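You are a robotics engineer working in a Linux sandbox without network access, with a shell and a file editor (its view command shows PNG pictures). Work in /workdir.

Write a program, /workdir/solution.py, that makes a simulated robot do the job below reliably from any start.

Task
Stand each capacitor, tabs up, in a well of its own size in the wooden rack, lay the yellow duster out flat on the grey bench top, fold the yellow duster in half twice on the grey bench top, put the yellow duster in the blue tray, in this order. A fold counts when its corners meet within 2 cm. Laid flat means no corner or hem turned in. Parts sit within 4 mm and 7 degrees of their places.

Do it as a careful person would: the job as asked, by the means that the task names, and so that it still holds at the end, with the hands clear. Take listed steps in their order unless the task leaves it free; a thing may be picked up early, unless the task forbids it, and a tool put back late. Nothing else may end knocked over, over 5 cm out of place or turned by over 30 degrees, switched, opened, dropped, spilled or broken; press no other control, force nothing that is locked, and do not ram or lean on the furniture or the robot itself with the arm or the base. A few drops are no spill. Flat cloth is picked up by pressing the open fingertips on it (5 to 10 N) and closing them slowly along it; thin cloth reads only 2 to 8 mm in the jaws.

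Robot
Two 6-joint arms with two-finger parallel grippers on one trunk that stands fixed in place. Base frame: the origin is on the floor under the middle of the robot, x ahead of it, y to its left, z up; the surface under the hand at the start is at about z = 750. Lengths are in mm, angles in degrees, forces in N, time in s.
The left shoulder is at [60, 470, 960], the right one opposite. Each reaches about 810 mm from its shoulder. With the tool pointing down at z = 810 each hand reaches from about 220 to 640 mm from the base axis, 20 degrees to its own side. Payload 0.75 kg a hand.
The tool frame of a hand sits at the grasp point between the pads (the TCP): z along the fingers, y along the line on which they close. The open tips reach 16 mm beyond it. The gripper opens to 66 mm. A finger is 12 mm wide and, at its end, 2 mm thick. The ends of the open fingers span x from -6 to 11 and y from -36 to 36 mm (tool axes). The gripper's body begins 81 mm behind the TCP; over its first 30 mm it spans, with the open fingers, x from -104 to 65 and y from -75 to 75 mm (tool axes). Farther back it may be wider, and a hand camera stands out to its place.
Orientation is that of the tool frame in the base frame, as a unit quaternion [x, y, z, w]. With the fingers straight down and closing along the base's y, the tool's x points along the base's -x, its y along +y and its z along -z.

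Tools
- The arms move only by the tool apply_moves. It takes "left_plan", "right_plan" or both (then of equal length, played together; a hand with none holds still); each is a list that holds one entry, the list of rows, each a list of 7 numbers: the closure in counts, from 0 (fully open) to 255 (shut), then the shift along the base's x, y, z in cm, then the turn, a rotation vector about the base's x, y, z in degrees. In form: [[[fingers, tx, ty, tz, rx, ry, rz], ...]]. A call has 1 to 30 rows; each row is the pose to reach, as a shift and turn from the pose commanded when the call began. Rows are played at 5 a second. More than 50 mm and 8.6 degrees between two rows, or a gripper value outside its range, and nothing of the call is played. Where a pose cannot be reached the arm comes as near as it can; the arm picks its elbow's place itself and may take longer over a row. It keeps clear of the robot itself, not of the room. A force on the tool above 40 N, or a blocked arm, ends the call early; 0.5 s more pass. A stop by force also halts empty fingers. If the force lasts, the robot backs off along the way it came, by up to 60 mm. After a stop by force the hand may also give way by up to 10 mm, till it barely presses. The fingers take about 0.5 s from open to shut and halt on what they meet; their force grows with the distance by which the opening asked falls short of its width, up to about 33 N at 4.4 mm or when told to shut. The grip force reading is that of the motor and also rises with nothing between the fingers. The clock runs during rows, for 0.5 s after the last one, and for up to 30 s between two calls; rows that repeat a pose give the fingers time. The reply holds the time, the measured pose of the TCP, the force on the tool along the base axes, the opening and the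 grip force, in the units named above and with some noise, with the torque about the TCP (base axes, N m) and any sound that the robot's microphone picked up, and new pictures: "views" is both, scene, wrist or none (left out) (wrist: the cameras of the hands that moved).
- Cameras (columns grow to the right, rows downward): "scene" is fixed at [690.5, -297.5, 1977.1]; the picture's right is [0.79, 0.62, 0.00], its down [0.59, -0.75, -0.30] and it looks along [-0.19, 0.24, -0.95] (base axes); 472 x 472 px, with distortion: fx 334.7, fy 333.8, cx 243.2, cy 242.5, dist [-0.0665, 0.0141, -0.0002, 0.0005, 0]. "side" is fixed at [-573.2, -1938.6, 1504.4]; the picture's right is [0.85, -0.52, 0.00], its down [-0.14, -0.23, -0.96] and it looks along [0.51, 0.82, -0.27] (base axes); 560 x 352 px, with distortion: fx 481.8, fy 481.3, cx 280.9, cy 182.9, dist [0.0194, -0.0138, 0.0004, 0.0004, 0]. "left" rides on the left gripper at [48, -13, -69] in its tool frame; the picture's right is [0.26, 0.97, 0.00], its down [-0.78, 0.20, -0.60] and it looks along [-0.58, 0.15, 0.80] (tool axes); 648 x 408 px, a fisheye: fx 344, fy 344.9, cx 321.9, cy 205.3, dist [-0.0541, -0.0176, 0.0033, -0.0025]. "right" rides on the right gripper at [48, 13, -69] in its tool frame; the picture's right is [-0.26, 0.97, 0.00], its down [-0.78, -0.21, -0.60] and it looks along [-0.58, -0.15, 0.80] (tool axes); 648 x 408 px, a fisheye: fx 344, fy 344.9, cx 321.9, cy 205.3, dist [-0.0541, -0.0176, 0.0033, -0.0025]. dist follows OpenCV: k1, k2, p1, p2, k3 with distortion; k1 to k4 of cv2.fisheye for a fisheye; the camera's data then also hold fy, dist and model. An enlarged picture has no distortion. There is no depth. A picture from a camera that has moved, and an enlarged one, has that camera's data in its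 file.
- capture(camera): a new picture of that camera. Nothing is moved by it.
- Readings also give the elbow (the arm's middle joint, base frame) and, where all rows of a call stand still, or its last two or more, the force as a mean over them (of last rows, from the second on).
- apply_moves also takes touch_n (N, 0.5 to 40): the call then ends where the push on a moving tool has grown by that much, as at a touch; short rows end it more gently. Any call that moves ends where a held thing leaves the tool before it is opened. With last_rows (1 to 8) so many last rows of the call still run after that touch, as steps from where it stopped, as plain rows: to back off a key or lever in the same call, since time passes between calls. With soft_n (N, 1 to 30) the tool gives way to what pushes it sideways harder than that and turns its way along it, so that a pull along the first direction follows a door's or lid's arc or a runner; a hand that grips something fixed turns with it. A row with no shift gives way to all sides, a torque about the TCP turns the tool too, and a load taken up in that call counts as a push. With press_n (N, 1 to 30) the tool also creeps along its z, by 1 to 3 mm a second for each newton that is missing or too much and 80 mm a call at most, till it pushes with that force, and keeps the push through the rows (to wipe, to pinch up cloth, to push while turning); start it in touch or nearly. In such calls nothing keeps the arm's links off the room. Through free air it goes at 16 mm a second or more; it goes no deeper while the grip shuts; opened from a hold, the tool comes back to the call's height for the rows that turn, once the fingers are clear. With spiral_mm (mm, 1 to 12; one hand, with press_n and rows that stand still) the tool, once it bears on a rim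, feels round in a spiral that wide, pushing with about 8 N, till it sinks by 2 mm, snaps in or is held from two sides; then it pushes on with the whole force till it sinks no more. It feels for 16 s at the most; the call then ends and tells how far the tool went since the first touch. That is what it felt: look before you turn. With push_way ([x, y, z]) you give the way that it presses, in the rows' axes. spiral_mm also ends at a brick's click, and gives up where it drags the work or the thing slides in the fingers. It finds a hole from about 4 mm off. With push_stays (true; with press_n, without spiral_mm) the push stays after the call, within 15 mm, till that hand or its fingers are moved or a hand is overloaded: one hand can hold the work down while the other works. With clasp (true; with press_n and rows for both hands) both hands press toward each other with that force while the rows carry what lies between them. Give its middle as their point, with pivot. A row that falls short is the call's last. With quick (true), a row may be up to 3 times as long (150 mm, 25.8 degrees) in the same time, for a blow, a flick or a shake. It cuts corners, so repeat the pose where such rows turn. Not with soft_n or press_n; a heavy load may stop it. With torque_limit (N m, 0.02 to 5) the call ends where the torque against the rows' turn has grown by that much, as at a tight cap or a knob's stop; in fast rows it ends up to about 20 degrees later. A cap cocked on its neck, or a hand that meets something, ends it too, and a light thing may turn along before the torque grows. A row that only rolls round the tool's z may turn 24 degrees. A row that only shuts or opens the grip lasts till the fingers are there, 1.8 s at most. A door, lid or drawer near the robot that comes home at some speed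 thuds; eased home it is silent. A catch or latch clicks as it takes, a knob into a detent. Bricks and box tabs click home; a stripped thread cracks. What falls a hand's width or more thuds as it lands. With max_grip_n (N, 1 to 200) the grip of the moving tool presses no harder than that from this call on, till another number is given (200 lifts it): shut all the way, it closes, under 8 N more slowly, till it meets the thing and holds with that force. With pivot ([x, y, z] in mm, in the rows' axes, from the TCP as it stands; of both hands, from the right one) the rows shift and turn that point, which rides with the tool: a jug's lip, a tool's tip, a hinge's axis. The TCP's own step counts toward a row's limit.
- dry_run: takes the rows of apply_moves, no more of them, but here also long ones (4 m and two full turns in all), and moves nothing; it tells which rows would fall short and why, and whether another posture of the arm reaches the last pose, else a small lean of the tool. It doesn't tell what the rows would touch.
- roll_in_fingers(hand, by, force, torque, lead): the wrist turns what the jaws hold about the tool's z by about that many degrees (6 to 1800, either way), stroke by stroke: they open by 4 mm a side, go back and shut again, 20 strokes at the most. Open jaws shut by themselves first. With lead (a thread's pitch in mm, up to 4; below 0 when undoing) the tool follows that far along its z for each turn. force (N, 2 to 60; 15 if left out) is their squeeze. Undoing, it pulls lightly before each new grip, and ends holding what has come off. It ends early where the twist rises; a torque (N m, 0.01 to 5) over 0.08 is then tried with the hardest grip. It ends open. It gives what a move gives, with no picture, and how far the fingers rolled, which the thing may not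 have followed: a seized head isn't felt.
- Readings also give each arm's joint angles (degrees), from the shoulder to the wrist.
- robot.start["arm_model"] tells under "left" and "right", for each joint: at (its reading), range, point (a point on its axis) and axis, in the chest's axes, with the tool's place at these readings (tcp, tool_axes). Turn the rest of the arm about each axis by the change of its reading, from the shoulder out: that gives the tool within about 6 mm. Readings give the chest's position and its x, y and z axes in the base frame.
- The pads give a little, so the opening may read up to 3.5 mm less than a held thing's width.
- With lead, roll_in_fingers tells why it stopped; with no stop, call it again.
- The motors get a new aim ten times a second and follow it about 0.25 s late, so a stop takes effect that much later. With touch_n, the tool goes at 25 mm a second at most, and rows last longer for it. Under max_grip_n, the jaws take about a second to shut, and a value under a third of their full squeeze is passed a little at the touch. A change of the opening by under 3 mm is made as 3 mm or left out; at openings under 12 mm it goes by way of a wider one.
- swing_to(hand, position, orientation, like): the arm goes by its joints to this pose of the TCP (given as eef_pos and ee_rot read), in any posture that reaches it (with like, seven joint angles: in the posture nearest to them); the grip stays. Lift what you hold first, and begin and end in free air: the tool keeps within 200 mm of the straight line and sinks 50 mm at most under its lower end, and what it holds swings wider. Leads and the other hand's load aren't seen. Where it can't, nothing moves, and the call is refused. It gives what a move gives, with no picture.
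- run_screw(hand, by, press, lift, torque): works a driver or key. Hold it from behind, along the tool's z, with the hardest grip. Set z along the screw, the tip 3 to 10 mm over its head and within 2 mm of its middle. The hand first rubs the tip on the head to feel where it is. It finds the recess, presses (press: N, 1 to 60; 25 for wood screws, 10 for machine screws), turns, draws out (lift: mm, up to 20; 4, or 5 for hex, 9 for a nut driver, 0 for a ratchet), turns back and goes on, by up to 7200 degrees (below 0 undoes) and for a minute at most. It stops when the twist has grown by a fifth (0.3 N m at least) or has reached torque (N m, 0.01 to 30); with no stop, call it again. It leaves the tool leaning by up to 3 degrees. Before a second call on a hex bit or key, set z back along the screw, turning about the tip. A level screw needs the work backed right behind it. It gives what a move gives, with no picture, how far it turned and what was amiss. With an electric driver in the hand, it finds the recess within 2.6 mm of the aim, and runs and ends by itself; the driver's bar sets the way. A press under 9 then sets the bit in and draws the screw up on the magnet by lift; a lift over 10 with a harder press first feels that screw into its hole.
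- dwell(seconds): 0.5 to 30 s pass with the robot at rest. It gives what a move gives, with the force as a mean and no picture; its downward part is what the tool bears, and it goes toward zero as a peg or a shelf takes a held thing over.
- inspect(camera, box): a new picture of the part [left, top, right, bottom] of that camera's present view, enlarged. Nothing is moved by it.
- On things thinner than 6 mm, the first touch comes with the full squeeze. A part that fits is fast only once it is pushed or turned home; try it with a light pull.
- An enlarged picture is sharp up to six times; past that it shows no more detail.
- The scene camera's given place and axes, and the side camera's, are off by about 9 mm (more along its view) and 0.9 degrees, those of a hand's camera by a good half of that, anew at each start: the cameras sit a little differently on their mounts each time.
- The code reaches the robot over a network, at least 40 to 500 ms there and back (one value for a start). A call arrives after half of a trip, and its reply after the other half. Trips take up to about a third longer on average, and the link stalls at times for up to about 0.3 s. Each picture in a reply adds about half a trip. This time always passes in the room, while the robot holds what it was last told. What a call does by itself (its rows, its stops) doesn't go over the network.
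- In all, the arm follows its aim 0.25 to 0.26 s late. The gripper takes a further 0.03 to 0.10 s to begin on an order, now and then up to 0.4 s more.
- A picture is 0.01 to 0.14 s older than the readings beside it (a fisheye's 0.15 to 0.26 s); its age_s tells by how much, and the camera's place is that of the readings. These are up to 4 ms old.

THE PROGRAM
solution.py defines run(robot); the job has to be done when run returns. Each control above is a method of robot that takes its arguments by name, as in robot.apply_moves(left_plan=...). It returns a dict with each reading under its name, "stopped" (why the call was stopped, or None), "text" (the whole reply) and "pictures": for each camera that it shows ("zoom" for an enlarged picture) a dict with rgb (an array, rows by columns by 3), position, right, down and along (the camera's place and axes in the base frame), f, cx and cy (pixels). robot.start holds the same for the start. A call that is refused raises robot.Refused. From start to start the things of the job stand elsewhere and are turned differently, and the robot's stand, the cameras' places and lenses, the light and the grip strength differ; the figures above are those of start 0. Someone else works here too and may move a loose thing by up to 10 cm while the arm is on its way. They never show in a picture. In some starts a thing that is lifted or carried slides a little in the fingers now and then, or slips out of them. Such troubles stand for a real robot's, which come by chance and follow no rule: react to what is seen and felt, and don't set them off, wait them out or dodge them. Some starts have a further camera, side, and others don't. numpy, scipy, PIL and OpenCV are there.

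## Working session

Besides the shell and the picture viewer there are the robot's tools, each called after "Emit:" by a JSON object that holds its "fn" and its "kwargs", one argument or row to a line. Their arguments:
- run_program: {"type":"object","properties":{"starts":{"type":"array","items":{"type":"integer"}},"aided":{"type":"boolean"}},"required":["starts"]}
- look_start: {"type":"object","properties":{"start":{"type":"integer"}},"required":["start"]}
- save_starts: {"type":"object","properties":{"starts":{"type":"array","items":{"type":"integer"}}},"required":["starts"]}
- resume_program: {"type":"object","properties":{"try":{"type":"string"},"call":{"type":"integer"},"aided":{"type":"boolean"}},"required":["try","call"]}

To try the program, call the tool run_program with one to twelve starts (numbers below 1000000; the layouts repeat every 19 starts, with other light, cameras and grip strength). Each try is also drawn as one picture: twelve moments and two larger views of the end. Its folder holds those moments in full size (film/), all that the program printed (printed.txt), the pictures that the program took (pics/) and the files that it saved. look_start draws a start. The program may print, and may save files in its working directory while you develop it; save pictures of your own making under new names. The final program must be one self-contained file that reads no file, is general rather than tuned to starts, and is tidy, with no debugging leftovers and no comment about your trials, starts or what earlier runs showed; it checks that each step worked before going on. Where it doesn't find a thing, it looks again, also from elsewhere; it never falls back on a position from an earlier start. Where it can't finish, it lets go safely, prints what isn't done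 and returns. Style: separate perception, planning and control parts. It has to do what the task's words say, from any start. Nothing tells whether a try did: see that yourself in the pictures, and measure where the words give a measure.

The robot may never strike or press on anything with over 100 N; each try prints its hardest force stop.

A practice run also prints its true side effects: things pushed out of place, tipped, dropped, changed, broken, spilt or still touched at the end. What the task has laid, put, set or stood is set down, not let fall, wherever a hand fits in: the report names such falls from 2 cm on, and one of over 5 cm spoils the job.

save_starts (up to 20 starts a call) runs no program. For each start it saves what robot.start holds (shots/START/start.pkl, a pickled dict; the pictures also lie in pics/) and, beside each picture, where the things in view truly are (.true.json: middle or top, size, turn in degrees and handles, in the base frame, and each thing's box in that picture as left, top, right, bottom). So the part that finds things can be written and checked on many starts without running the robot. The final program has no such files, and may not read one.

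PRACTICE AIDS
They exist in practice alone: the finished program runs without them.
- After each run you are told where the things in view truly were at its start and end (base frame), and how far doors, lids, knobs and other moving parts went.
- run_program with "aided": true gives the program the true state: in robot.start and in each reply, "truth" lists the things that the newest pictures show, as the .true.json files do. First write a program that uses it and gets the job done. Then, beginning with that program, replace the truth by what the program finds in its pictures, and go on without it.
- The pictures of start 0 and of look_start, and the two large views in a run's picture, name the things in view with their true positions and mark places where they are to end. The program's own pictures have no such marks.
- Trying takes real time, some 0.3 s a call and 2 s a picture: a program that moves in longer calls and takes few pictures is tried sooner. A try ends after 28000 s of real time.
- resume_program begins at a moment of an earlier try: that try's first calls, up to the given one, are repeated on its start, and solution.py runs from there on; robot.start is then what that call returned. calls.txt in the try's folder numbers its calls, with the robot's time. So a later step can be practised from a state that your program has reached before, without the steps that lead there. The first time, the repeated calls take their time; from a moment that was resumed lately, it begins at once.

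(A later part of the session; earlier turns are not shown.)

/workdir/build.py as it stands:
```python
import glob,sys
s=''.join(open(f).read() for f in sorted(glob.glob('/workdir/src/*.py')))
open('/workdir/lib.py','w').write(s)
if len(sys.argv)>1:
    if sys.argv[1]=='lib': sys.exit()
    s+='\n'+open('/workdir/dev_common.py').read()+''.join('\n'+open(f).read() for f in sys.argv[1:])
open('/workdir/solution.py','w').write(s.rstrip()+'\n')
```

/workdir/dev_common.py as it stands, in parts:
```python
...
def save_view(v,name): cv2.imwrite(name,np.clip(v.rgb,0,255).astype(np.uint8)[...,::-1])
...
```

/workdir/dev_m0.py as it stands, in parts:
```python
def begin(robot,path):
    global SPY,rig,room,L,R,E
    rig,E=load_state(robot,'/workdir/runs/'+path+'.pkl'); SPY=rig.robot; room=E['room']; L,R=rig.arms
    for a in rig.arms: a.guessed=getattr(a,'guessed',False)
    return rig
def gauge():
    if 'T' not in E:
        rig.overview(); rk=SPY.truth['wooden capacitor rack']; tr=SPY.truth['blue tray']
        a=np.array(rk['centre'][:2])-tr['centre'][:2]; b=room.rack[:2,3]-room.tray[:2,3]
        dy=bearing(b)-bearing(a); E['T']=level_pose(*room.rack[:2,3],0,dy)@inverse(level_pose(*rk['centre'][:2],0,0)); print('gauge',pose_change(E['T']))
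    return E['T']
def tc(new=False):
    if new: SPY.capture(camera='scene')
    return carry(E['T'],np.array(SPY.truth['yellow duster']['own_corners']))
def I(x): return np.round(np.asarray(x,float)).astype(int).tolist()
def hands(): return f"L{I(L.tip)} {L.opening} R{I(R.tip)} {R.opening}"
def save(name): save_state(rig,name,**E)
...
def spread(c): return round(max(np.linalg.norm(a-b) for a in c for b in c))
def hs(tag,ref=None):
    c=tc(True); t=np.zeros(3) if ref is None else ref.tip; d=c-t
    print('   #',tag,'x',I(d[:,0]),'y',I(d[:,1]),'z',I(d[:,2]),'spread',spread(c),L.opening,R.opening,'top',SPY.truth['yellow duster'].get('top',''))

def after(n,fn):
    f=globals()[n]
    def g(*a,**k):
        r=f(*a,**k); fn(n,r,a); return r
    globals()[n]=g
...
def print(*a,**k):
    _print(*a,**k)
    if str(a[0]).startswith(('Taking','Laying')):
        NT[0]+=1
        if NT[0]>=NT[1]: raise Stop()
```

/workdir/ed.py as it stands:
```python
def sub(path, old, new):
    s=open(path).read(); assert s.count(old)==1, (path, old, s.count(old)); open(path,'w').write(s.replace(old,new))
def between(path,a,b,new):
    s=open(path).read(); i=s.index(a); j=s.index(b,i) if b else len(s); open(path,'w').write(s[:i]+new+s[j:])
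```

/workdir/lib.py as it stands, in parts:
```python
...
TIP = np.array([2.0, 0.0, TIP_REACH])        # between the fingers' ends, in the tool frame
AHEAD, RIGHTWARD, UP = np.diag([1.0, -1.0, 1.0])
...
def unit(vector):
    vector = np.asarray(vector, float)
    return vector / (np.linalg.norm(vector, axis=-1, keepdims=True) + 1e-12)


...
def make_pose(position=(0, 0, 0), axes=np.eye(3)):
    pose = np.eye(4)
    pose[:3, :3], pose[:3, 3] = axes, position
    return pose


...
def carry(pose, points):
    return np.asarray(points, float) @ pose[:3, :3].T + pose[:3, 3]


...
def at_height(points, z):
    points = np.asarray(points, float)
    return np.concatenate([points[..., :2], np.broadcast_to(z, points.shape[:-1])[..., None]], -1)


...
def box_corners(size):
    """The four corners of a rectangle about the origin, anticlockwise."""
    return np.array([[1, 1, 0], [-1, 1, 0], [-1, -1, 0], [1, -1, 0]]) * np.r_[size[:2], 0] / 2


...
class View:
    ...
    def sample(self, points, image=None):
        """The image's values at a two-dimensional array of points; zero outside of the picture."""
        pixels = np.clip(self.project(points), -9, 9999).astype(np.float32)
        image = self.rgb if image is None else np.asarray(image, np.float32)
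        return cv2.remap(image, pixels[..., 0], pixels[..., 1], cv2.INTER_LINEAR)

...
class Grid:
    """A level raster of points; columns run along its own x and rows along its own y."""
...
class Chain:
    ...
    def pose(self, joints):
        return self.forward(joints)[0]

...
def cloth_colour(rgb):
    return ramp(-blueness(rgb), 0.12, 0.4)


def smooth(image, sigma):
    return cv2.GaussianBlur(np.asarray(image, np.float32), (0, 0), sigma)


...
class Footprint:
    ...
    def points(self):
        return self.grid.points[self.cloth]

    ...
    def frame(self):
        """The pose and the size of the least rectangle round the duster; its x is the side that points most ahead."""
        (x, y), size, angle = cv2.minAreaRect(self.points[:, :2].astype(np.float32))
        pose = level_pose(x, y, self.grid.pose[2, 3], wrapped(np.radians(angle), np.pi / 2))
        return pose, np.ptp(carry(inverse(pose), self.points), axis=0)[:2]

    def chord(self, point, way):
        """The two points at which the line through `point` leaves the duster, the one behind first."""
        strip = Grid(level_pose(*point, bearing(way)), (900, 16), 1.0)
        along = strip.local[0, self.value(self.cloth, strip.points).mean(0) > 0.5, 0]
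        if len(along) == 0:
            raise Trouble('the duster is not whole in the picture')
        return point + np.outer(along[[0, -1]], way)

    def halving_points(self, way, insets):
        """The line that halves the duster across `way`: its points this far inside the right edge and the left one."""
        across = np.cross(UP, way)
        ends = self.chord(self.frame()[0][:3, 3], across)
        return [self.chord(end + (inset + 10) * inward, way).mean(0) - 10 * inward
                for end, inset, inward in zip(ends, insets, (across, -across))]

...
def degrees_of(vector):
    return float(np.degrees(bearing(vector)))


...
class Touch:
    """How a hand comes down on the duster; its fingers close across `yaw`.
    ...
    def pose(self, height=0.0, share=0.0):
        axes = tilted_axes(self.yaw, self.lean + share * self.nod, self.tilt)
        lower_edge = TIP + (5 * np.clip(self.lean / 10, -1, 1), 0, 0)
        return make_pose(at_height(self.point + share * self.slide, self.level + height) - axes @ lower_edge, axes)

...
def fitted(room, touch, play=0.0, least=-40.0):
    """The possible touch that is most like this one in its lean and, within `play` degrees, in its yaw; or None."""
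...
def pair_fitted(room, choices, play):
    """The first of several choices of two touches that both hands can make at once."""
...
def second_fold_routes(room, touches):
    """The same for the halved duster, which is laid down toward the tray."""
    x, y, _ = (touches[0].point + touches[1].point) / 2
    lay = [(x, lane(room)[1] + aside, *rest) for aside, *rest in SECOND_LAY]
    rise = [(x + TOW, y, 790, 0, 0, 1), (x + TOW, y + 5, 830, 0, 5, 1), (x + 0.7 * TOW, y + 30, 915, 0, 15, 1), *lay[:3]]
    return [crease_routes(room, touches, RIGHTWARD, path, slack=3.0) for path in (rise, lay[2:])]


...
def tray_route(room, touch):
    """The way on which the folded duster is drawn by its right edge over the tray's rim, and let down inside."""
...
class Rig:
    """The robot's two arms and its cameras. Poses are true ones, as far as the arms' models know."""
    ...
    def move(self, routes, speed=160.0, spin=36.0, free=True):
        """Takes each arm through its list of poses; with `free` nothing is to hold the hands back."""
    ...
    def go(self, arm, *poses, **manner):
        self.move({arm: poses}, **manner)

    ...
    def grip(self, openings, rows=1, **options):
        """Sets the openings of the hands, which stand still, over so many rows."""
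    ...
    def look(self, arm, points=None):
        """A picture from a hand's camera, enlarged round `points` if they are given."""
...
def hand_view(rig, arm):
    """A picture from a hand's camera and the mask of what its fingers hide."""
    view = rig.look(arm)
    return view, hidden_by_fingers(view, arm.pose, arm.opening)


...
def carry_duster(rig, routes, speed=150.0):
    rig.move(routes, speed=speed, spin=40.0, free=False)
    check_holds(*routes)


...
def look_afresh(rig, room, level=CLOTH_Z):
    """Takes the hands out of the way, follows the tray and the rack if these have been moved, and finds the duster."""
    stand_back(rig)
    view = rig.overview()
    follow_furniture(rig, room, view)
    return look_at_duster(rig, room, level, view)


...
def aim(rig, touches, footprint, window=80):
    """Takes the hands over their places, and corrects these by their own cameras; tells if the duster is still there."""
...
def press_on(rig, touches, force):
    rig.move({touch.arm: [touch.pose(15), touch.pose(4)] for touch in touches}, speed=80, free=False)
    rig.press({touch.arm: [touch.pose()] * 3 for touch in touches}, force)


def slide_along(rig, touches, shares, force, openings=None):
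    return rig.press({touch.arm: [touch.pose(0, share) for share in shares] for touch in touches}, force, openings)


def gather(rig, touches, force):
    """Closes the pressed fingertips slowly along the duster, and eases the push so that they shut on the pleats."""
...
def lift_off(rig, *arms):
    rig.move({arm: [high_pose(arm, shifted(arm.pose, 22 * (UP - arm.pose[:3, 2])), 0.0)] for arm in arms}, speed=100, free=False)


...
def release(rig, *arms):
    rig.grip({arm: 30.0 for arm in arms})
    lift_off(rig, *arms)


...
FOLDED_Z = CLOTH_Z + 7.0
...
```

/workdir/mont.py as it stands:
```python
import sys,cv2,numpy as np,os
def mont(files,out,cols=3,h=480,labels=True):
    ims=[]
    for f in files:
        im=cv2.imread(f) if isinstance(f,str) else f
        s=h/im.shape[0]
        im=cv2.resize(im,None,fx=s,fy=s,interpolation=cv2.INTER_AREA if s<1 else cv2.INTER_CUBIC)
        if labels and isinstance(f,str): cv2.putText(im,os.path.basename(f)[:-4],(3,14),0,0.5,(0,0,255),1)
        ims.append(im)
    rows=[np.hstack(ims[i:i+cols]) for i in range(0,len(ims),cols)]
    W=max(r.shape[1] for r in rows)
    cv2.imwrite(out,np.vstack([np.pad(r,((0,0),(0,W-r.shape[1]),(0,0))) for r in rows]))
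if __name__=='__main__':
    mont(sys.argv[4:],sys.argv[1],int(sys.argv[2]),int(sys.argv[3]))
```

```bash
cd /workdir && cat > dev_m9.py <<'E'
def zoom(a,tag=''):
    v=rig.look(a,carry(a.pose,TIP)+30*box_corners(np.array([2.,2]))+5*UP+(-8,0,0)); save_view(v,f'z{SPY.before+len(SPY.log):04d}_{tag}.png')
C0=[None]
def moved(tag):
    c=C0[0]; o=np.argsort(c[:,1]); print('  ',tag,hands(),'moved',I((tc(True)-c)[o,:2]))
def hem(point,tag):
    g=Grid(make_pose(at_height(point+(20,0,0),753.)),(120,120),0.5)
    v,h=hand_view(rig,R); rgb=v.sample(g.points,smooth(v.rgb,.5)); ok=v.sample(g.points,~h)>.99
    cv2.imwrite(f'z{SPY.before+len(SPY.log):04d}_{tag}_flat.png',cv2.resize(np.clip(rgb,0,255).astype(np.uint8)[...,::-1],None,fx=2,fy=2))
    out=[]
    for y in (-24,0,24):
        rows=np.abs(g.local[:,0,1]-y)<4; p=(cloth_colour(rgb)[rows]*ok[rows]).mean(0); out.append(g.points[0,np.argmax(p>.5),0])
    print('   hem',tag,np.round(out,1)); return np.array(out)
_press=Rig.press
def press(s,*a):
    r=_press(s,*a); print('      press',a[1],hands(),r['stopped']); return r
Rig.press=press
after('carry_duster',lambda n,r,a:hs(n))
def fold2(Y=20.,DRAG=24.,DEPTH=5.):
    fp=look_afresh(rig,room); C0[0]=tc()
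    far,near=fp.halving_points(fp.frame()[0][:3,1],(17+DRAG/2,DEPTH)); near[1]=Y
    yaw=degrees_of(far-near); way=unit(far-near)
    crease,edge=ts=pair_fitted(room,([Touch(L,far,yaw,3.,60.),Touch(R,near,yaw,lean,48.)] for lean in (22.,26.,30.,34.)),0)
    aim(rig,ts,fp); edge.point[1]=Y
    hem(edge.point,'start')
    press_on(rig,[crease],4); crease.slide=DRAG*way
    for sh in (1/3,2/3,1):
        slide_along(rig,[crease],[sh-1/6,sh,sh],4); moved('drag'); hem(edge.point,'drag')
    crease.point=crease.point+crease.slide; crease.slide=np.zeros(3)
    slide_along(rig,[crease],[0]*3,11); gather(rig,[crease],11); moved('L'); h=hem(edge.point,'L'); zoom(R,'L')
    edge.point[0]=max(h[0],h[2])*.5+(h[0]+h[2])*.25+DEPTH
    rise,lay=second_fold_routes(room,ts)
    press_on(rig,[edge],9); zoom(R,'on'); gather(rig,[edge],9)
    carry_duster(rig,{t.arm:[t.pose(12,1)] for t in ts},speed=30); zoom(R,'up'); moved('R')
    carry_duster(rig,rise,110); carry_duster(rig,lay,100); release(rig,*rig.arms)
TOW=0
def tray(OP=28.,INSET=5.,TILT=13.,SLIDE=17.,F=3):
    fp=look_afresh(rig,room,FOLDED_Z); C0[0]=tc(); pose,_=fp.frame()
    point=fp.chord(pose[:3,3],pose[:3,1])[0]+INSET*pose[:3,1]
    t=fitted(room,Touch(R,point,degrees_of(pose[:3,0]),5.,OP,SLIDE*pose[:3,1],tilt=TILT)); aim(rig,[t],fp)
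    route=tray_route(room,t)
    press_on(rig,[t],F); zoom(R,'t_on')
    ops=np.linspace(OP,0,9)[1:]
    for part in (slice(0,4),slice(4,8)):
        slide_along(rig,[t],np.minimum(1,1.2*(1-ops/OP))[part],F,ops[part]); zoom(R,'t_mid'); moved('t')
    for f in (1,-1): slide_along(rig,[t],[1]*3,f)
    carry_duster(rig,{R:[t.pose(12,1)]},speed=30); zoom(R,'t_up')
    carry_duster(rig,{R:route},110); rig.grip({R:20.}); lift_off(rig,R)
    look_afresh(rig,room,FOLDED_Z+4)
def run(robot):
    begin(robot,'066_start13/folded'); gauge()
    try:
        fold2(); hs('FOLD2'); save('folded2')
        if spread(tc())<45: tray(); hs('END')
    except Trouble as t: print('TROUBLE',t)
E
python3 build.py dev_m0.py dev_m9.py
```

```text
(no output)
```

Emit:
{"fn": "resume_program", "kwargs": {
  "try": "runs/066_start13",
  "call": 426,
  "aided": true
}}

```text
start 13: the program ran to its end; ended at 751 s after 32 calls; force stops 0; side effects: none; picture: runs/097_start13/film.png
truly, at the start (base frame, mm): wooden capacitor rack middle [621.0, 366.0, 764.0], turned -72.0 degrees; blue capacitor middle [427.0, 353.0, 782.0], turned -123.0 degrees; blue capacitor middle [353.0, 551.0, 782.0], turned -109.0 degrees; white capacitor middle [352.0, 221.0, 785.0], turned -55.0 degrees; white capacitor middle [349.0, 462.0, 785.0], turned -62.0 degrees; silver capacitor middle [417.0, 456.0, 789.0], turned -81.0 degrees; silver capacitor middle [478.0, 445.0, 789.0], turned -80.0 degrees; black capacitor middle [476.0, 505.0, 793.0], turned -93.0 degrees; black capacitor middle [310.0, 282.0, 793.0], turned -96.0 degrees; yellow duster middle [431.0, 66.0, 768.0], its own corners [[517.0, 90.0, 751.0], [569.0, 37.0, 763.0], [298.0, 75.0, 752.0], [399.0, 164.0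, 751.0]], 26% lying open; grey bench top top [600.0, 115.0, 750.0], turned 90.0 degrees; duster tray top [450.0, -250.0, 754.0], turned -90.0 degrees; blue tray middle [450.0, -250.0, 765.0], turned -90.0 degrees
truly, at the end (base frame, mm): wooden capacitor rack middle [622.0, 366.0, 764.0], turned -72.0 degrees; blue capacitor middle [630.0, 461.0, 790.0], turned -113.0 degrees; blue capacitor middle [575.0, 443.0, 790.0], turned -139.0 degrees; white capacitor middle [592.0, 392.0, 793.0], turned -25.0 degrees; white capacitor middle [647.0, 409.0, 793.0], turned -52.0 degrees; silver capacitor middle [608.0, 337.0, 797.0], turned -89.0 degrees; silver capacitor middle [664.0, 354.0, 797.0], turned -111.0 degrees; black capacitor middle [682.0, 296.0, 801.0], turned -73.0 degrees; black capacitor middle [627.0, 278.0, 801.0], turned -117.0 degrees; yellow duster middle [375.0, 32.0, 752.0], its own corners [[269.0, -106.0, 752.0], [286.0, 173.0, 755.0], [295.0, 183.0, 754.0], [267.0, -94.0, 761.0]], 51% lying open; grey bench top top [600.0, 115.0, 750.0], turned 90.0 degrees; duster tray top [449.0, -251.0, 754.0], turned -90.0 degrees; blue tray middle [449.0, -251.0, 765.0], turned -90.0 degrees
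```

```bash
cd /workdir; cat runs/097_start13/log.txt | cut -c1-200; cat runs/097_start13/printed.txt; python3 mont.py v/a.png 5 330 runs/097_start13/z*.png
```

```text
  follow_furniture call 428 t 715.8 ([451, -256], [624, 362])
  look_at_duster call 429 t 715.8 area 59.7 frame [200, 306] [475, -129]/0.80/2 [481, 165]/0.65/0 truth [[283, -129, 752], [285, 165, 754], [296, 176, 753], [280, -119, 761]] spread 305
    drift [ 1.  0.  0.] cost 0.006
    drift [ 1.  0.  0.] cost 0.008
  aim call 432 t 721.2 (True, ['left [451, 20] yaw 0 lean 9', 'right [289, 20] yaw 0 lean 19'])
   hem start [ 281.2  281.2  281.2]
      press 4 L[451, 19, 789] 60.5 R[279, 22, 811] 48.3 None
      press 4 L[460, 20, 789] 60.5 R[279, 22, 811] 48.3 None
   drag L[460, 20, 789] 60.5 R[279, 22, 811] 48.3 moved [[0, 0], [0, 0], [0, 0], [0, 0]]
   hem drag [ 281.2  281.2  281.2]
      press 4 L[470, 20, 789] 60.5 R[279, 22, 811] 48.3 None
   drag L[470, 20, 789] 60.5 R[279, 22, 811] 48.3 moved [[0, 0], [0, 0], [0, 0], [0, 0]]
   hem drag [ 281.2  281.2  281.2]
      press 4 L[478, 19, 789] 60.5 R[279, 21, 811] 48.3 None
   drag L[478, 19, 789] 60.5 R[279, 21, 811] 48.3 moved [[0, 0], [0, 0], [0, 0], [0, 0]]
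   hem drag [ 281.2  281.2  281.2]
      press 11 L[471, 20, 780] 60.5 R[279, 21, 811] 48.3 None
      press 11 L[469, 22, 772] 0.0 R[278, 21, 811] 48.3 None
      press 2 L[477, 24, 777] 0.0 R[278, 21, 811] 48.3 None
      press -1 L[487, 16, 802] 0.0 R[278, 21, 811] 48.3 None
   L L[487, 16, 802] 0.0 R[278, 21, 811] 48.3 moved [[0, 0], [0, 0], [0, 0], [0, 0]]
   hem L [ 281.2  281.2  281.2]
      press 9 L[488, 15, 806] 0.0 R[287, 18, 752] 47.8 None
      press 9 L[489, 14, 808] 0.0 R[286, 16, 752] 0.0 None
      press 2 L[489, 14, 808] 0.0 R[288, 16, 752] 0.0 None
      press -1 L[489, 14, 809] 0.0 R[292, 21, 757] 0.0 None
TROUBLE the duster is not in the fingers
```

View /workdir/v/a.png

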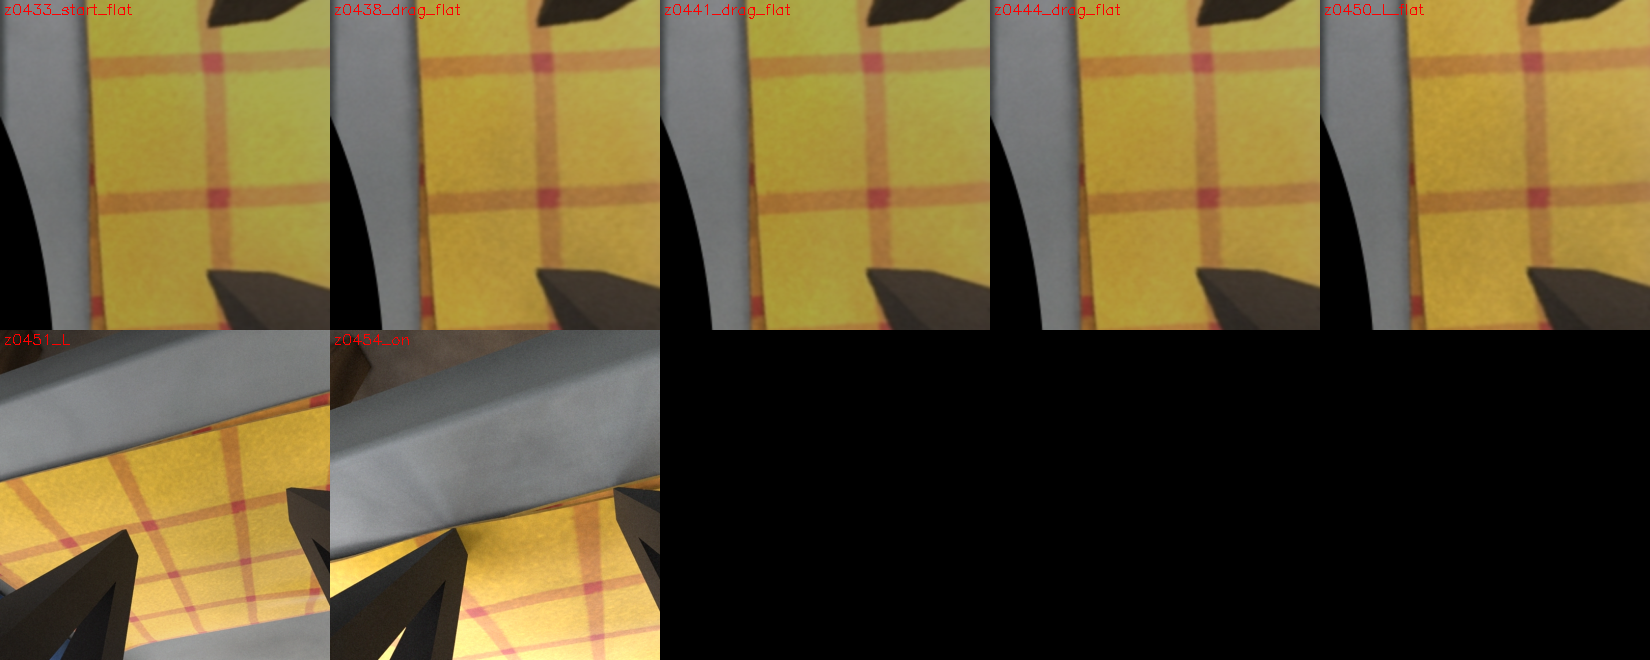

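```bash
cd /workdir && python3 - <<'E'
from ed import *
p='dev_m9.py'
sub(p,"""    hem(edge.point,'start')
""","""    rig.move({t.arm:[t.pose(12)] for t in ts},speed=80,free=False); hem(edge.point,'start')
""")
sub(p,"press_on(rig,[crease],4); crease.slide","rig.go(L,crease.pose(5),speed=80,free=False); slide_along(rig,[crease],[0]*3,4); crease.slide")
sub(p,"    press_on(rig,[edge],9); zoom","    rig.go(R,edge.pose(10),edge.pose(4),speed=80,free=False); slide_along(rig,[edge],[0]*3,9); zoom")
sub(p,"DEPTH=5.","DEPTH=8.")
E
python3 build.py dev_m0.py dev_m9.py
```

```text
(no output)
```

Emit:
{"fn": "resume_program", "kwargs": {
  "try": "runs/066_start13",
  "call": 426,
  "aided": true
}}

```text
start 13: the program ran to its end; ended at 811 s after 72 calls; force stops 0; side effects: none; picture: runs/098_start13/film.png
truly, at the start (base frame, mm): wooden capacitor rack middle [621.0, 366.0, 764.0], turned -72.0 degrees; blue capacitor middle [427.0, 353.0, 782.0], turned -123.0 degrees; blue capacitor middle [353.0, 551.0, 782.0], turned -109.0 degrees; white capacitor middle [352.0, 221.0, 785.0], turned -55.0 degrees; white capacitor middle [349.0, 462.0, 785.0], turned -62.0 degrees; silver capacitor middle [417.0, 456.0, 789.0], turned -81.0 degrees; silver capacitor middle [478.0, 445.0, 789.0], turned -80.0 degrees; black capacitor middle [476.0, 505.0, 793.0], turned -93.0 degrees; black capacitor middle [310.0, 282.0, 793.0], turned -96.0 degrees; yellow duster middle [431.0, 66.0, 768.0], its own corners [[517.0, 90.0, 751.0], [569.0, 37.0, 763.0], [298.0, 75.0, 752.0], [399.0, 164.0, 751.0]], 26% lying open; grey bench top top [600.0, 115.0, 750.0], turned 90.0 degrees; duster tray top [450.0, -250.0, 754.0], turned -90.0 degrees; blue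 tray middle [450.0, -250.0, 765.0], turned -90.0 degrees
truly, at the end (base frame, mm): wooden capacitor rack middle [622.0, 366.0, 764.0], turned -72.0 degrees; blue capacitor middle [630.0, 461.0, 790.0], turned -113.0 degrees; blue capacitor middle [575.0, 443.0, 790.0], turned -139.0 degrees; white capacitor middle [592.0, 392.0, 793.0], turned -25.0 degrees; white capacitor middle [647.0, 409.0, 793.0], turned -52.0 degrees; silver capacitor middle [608.0, 337.0, 797.0], turned -89.0 degrees; silver capacitor middle [664.0, 354.0, 797.0], turned -111.0 degrees; black capacitor middle [682.0, 296.0, 801.0], turned -73.0 degrees; black capacitor middle [627.0, 278.0, 801.0], turned -117.0 degrees; yellow duster middle [452.0, -258.0, 758.0], its own corners [[365.0, -175.0, 755.0], [359.0, -177.0, 765.0], [360.0, -199.0, 765.0], [362.0, -195.0, 755.0]], 27% lying open; grey bench top top [600.0, 115.0, 750.0], turned 90.0 degrees; duster tray top [449.0, -252.0, 754.0], turned -90.0 degrees; blue tray middle [449.0, -252.0, 765.0], turned -90.0 degrees; wire brush middle [380.0, -750.0, 770.0], turned 160.0 degrees; steel motor plate middle [120.0, -750.0, 753.0], turned 90.0 degrees
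```

```bash
cd /workdir; cat runs/098_start13/log.txt | cut -c1-200; cat runs/098_start13/printed.txt; python3 mont.py v/a.png 5 330 runs/098_start13/z*.png
```

```text
  follow_furniture call 428 t 715.8 ([451, -256], [624, 362])
  look_at_duster call 429 t 715.8 area 59.7 frame [200, 306] [475, -129]/0.80/2 [481, 165]/0.65/0 truth [[283, -129, 752], [285, 165, 754], [296, 176, 753], [280, -119, 761]] spread 305
    drift [ 1.  0.  0.] cost 0.006
    drift [ 0.  0.  0.] cost 0.010
  aim call 432 t 721.2 (True, ['left [451, 20] yaw 0 lean 9', 'right [291, 20] yaw 0 lean 22'])
   hem start [ 280.7  280.7  280.7]
      press 4 L[452, 20, 754] 60.5 R[295, 19, 765] 48.3 None
      press 4 L[455, 18, 754] 60.5 R[295, 19, 765] 48.3 None
   drag L[455, 18, 754] 60.5 R[295, 19, 765] 48.3 moved [[1, 0], [1, 1], [2, -1], [1, -1]]
   hem drag [ 282.2  282.2  282.2]
      press 4 L[462, 16, 754] 60.5 R[296, 19, 765] 48.3 None
   drag L[462, 16, 754] 60.5 R[296, 19, 765] 48.3 moved [[7, -1], [8, 0], [8, -4], [8, -4]]
   hem drag [ 288.7  288.7  288.7]
      press 4 L[469, 16, 754] 60.5 R[296, 19, 765] 48.3 None
   drag L[469, 16, 754] 60.5 R[296, 19, 765] 48.3 moved [[14, -1], [15, 0], [15, -5], [15, -5]]
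   hem drag [ 295.2  295.7  295.7]
      press 11 L[469, 16, 754] 60.5 R[296, 19, 765] 48.3 None
      press 11 L[471, 17, 754] 29.7 R[296, 20, 765] 48.3 stopped in row 4 (left hand): the held thing left the tool; the commanded pose is now the measured one
      press 11 L[472, 19, 754] 7.0 R[295, 19, 764] 48.3 None
      press 2 L[474, 19, 754] 1.9 R[295, 19, 764] 48.3 None
      press -1 L[481, 16, 765] 1.9 R[295, 19, 764] 48.3 None
   L L[481, 16, 765] 1.9 R[295, 19, 764] 48.3 moved [[31, -7], [39, 1], [33, -7], [37, -13]]
   hem L [ 303.2  303.7  304.2]
      press 9 L[482, 16, 767] 1.9 R[315, 18, 753] 47.8 None
      press 9 L[483, 16, 768] 1.9 R[314, 16, 752] 3.8 None
      press 2 L[483, 16, 768] 1.9 R[316, 17, 753] 3.5 None
      press -1 L[483, 16, 768] 1.9 R[318, 19, 755] 3.5 None
   # carry_duster x [299, 303, 316, 304] y [-110, 140, 146, -91] z [753, 753, 753, 760] spread 257 1.9 3.5 top 
   R L[479, 21, 766] 1.9 R[316, 18, 762] 3.5 moved [[16, 19], [24, 28], [18, -25], [20, -30]]
   # carry_duster x [299, 294, 306, 303] y [118, 168, 168, 114] z [772, 780, 786, 792] spread 56 1.9 3.5 top 
   # carry_duster x [306, 293, 304, 303] y [119, 106, 117, 98] z [751, 755, 755, 751] spread 21 1.9 3.5 top 
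   # FOLD2 x [307, 294, 303, 304] y [120, 107, 117, 99] z [751, 753, 753, 751] spread 21 30.0 30.5 top 
STATE folded2 call 471 t 771.3 real 143
  follow_furniture call 473 t 776.3 ([451, -256], [624, 362])
  look_at_duster call 474 t 776.3 area 28.1 frame [199, 151] [304, -30]/0.76/4 [491, 125]/0.74/2 [497, -20]/0.70/7 truth [[307, 120, 751], [294, 107, 753], [303, 117, 753], [304, 99, 751]] spread 21
    drift [ 1.  2.  0.] cost 0.027
  aim call 476 t 781.0 (True, ['right [403, -17] yaw 3 lean 5'])
      press 3 L[256, 499, 1023] 30.0 R[402, -19, 753] 27.3 None
      press 3 L[256, 499, 1023] 30.0 R[404, -16, 752] 14.9 None
   t L[256, 499, 1023] 30.0 R[404, -16, 752] 14.9 moved [[1, -3], [1, -3], [0, -7], [0, -3]]
      press 3 L[256, 499, 1023] 30.0 R[406, -5, 752] 2.7 None
   t L[256, 499, 1023] 30.0 R[406, -5, 752] 2.7 moved [[-1, 3], [-1, 2], [-2, -2], [-3, 3]]
      press 1 L[256, 499, 1023] 30.0 R[405, -4, 752] 2.4 None
      press -1 L[256, 499, 1023] 30.0 R[406, 0, 756] 2.4 None
   # carry_duster x [304, 293, 301, 303] y [128, 115, 120, 107] z [751, 754, 756, 751] spread 21 30.0 2.2 top 
   # carry_duster x [367, 361, 362, 364] y [-179, -182, -203, -199] z [755, 765, 765, 755] spread 26 30.0 2.2 top 
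  follow_furniture call 496 t 809.9 ([451, -256], [624, 362])
  look_at_duster call 497 t 809.9 area 31.6 frame [201, 167] [358, -179]/0.19/3 truth [[367, -179, 755], [361, -181, 765], [362, -203, 765], [364, -199, 755]] spread 26
   # END x [367, 361, 362, 364] y [-179, -181, -203, -199] z [755, 765, 765, 755] spread 26 30.0 30.2 top 
```

View /workdir/v/a.png

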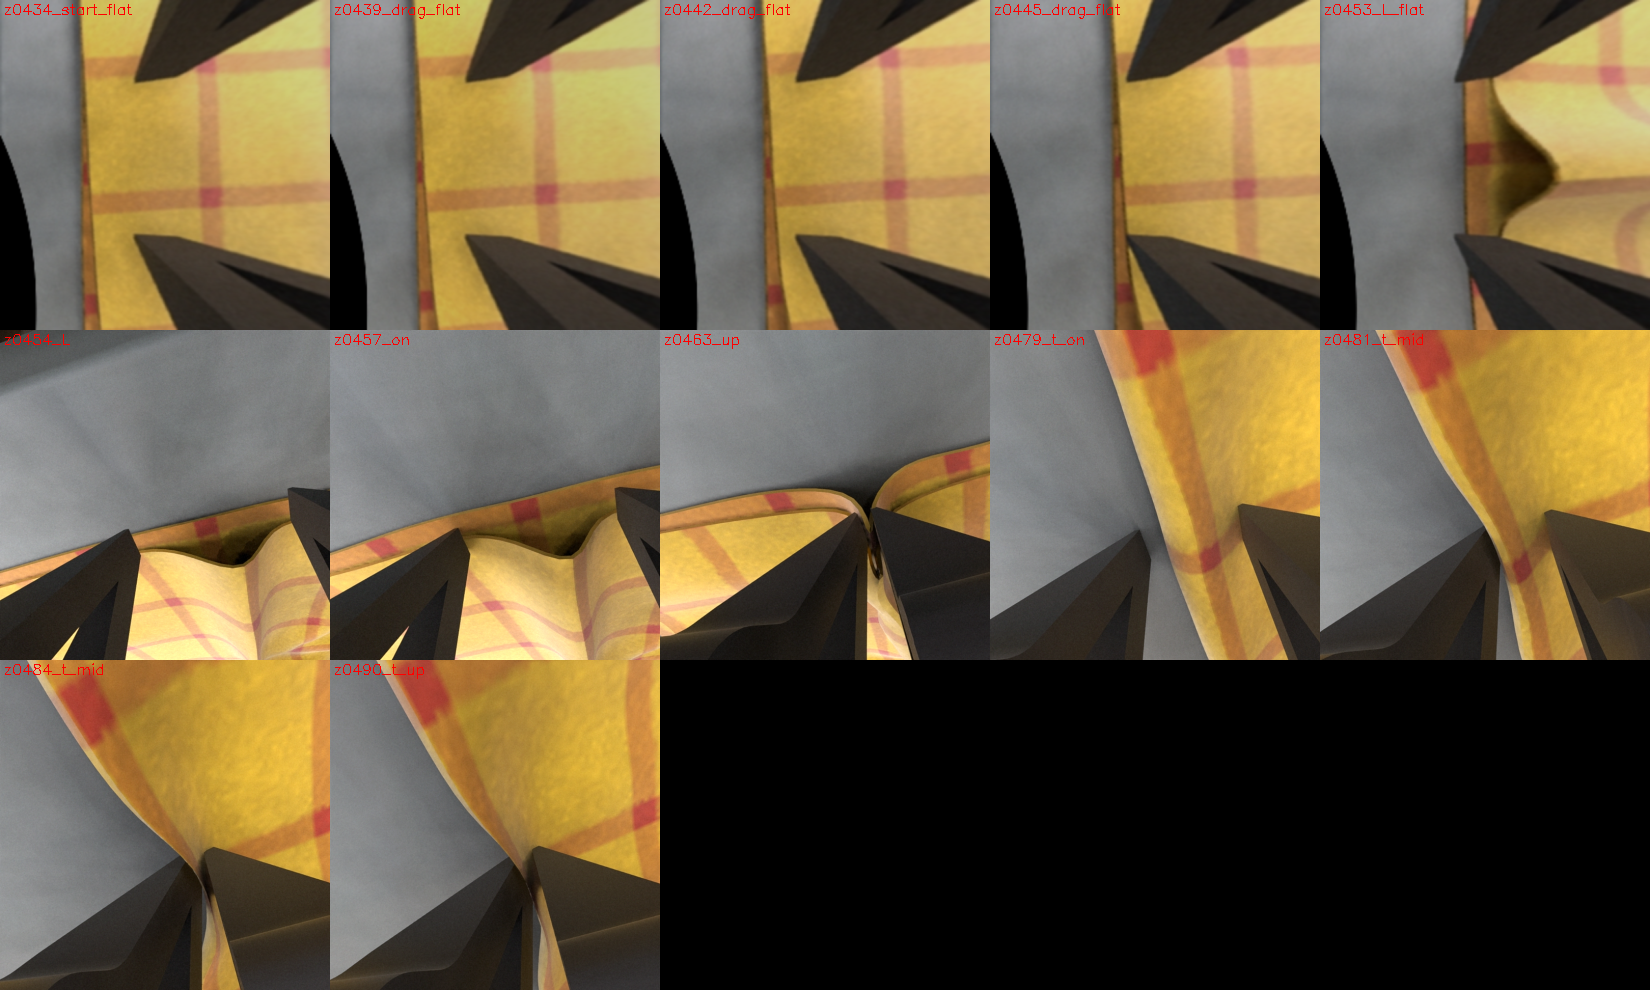

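```bash
cd /workdir && for r in 068 069 070 071 073 074 075 076 077 078 079 080; do echo == $r; grep -h "FOLD1\|lies_halved\|area [56][0-9]\." runs/${r}_start13/log.txt 2>/dev/null | cut -c1-230 | head -3; done
```

```text
== 068
  look_at_duster call 429 t 710.0 area 58.2 frame [198, 309] [490, -129]/0.69/3 [292, -140]/0.53/2 [468, 164]/0.26/1 truth [[298, -139, 761], [275, 151, 753], [292, 163, 754], [296, -133, 759]]
FOLD1 top shorter by [-2, 17] lateral [6, 12]
== 069
  look_at_duster call 429 t 714.8 area 59.7 frame [200, 309] [472, -131]/0.78/2 [478, 163]/0.63/0 [298, 173]/0.50/0 truth [[283, -132, 752], [294, 164, 754], [300, 177, 752], [281, -117, 760]]
FOLD1 top shorter by [-2, 6] lateral [15, 13]
== 070
  look_at_duster call 431 t 715.0 area 59.6 frame [204, 320] [468, -120]/0.58/0 [479, 169]/0.35/1 truth [[294, -125, 752], [285, 170, 756], [312, 195, 752], [276, -98, 759]]
FOLD1 top shorter by [-18, 27] lateral [27, 25]
== 071
  look_at_duster call 431 t 715.3 area 59.0 frame [200, 308] [465, 174]/0.81/2 [484, -117]/0.66/0 truth [[290, -129, 752], [310, 157, 769], [276, 154, 771], [300, -136, 760]]
FOLD1 top shorter by [10, -34] lateral [-7, -3]
== 073
== 074
  look_at_duster call 432 t 713.0 area 54.5 frame [185, 299] [292, 173]/0.94/2 [294, -127]/0.90/2 [476, -122]/0.61/2 [474, 174]/0.48/1 truth [[332, -126, 751], [327, 169, 752], [292, 170, 754], [298, -123, 763]]
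FOLD1 top shorter by [-34, -35] lateral [3, 1]
== 075
  look_at_duster call 429 t 712.7 area 53.8 frame [183, 299] [292, 172]/0.95/1 [295, -127]/0.88/2 [476, -122]/0.55/2 [472, 174]/0.37/2 truth [[335, -125, 751], [328, 170, 752], [293, 170, 751], [300, -124, 763]]
FOLD1 top shorter by [-35, -35] lateral [1, 0]
== 076
  look_at_duster call 432 t 713.7 area 55.1 frame [190, 299] [290, -130]/0.77/1 [281, 170]/0.59/1 [473, -124]/0.47/1 [457, 169]/0.34/2 truth [[308, -129, 751], [298, 167, 751], [293, 166, 757], [303, -127, 763]]
FOLD1 top shorter by [-5, -5] lateral [2, -1]
== 077
  look_at_duster call 432 t 719.4 area 57.4 frame [211, 303] [276, 152]/0.57/0 [318, -140]/0.49/1 [486, 175]/0.34/2 truth [[319, -139, 753], [279, 153, 759], [310, 163, 759], [324, -128, 761]]
FOLD1 top shorter by [5, 31] lateral [11, 10]
== 078
  look_at_duster call 429 t 716.9 area 58.5 frame [198, 299] [281, -122]/0.88/0 [477, 174]/0.88/1 [283, 174]/0.85/1 [477, -122]/0.84/1 truth [[288, -124, 752], [295, 173, 751], [285, 173, 751], [285, -121, 760]]
FOLD1 top shorter by [-3, -10] lateral [3, 0]
== 079
== 080
  look_at_duster call 367 t 636.1 area 57.5 frame [239, 376] [502, 93]/0.94/1 [468, -69]/0.93/3 [301, -173]/0.50/0 truth [[468, -69, 751], [285, -197, 764], [503, 92, 752], [264, 240, 783]] spread 438
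  look_at_duster call 478 t 863.2 area 57.9 frame [242, 416] [524, -62]/0.92/1 [472, 125]/0.65/0 [316, -179]/0.50/1 [284, -116]/0.10/1 truth [[525, -63, 751], [270, -182, 789], [474, 124, 751], [267, 225, 762]] spread 408
  look_at_duster call 508 t 927.9 area 58.2 frame [230, 381] [448, 79]/0.94/3 [463, -65]/0.81/1 truth [[273, 207, 756], [447, 79, 751], [264, -225, 807], [467, -62, 756]] spread 435
```

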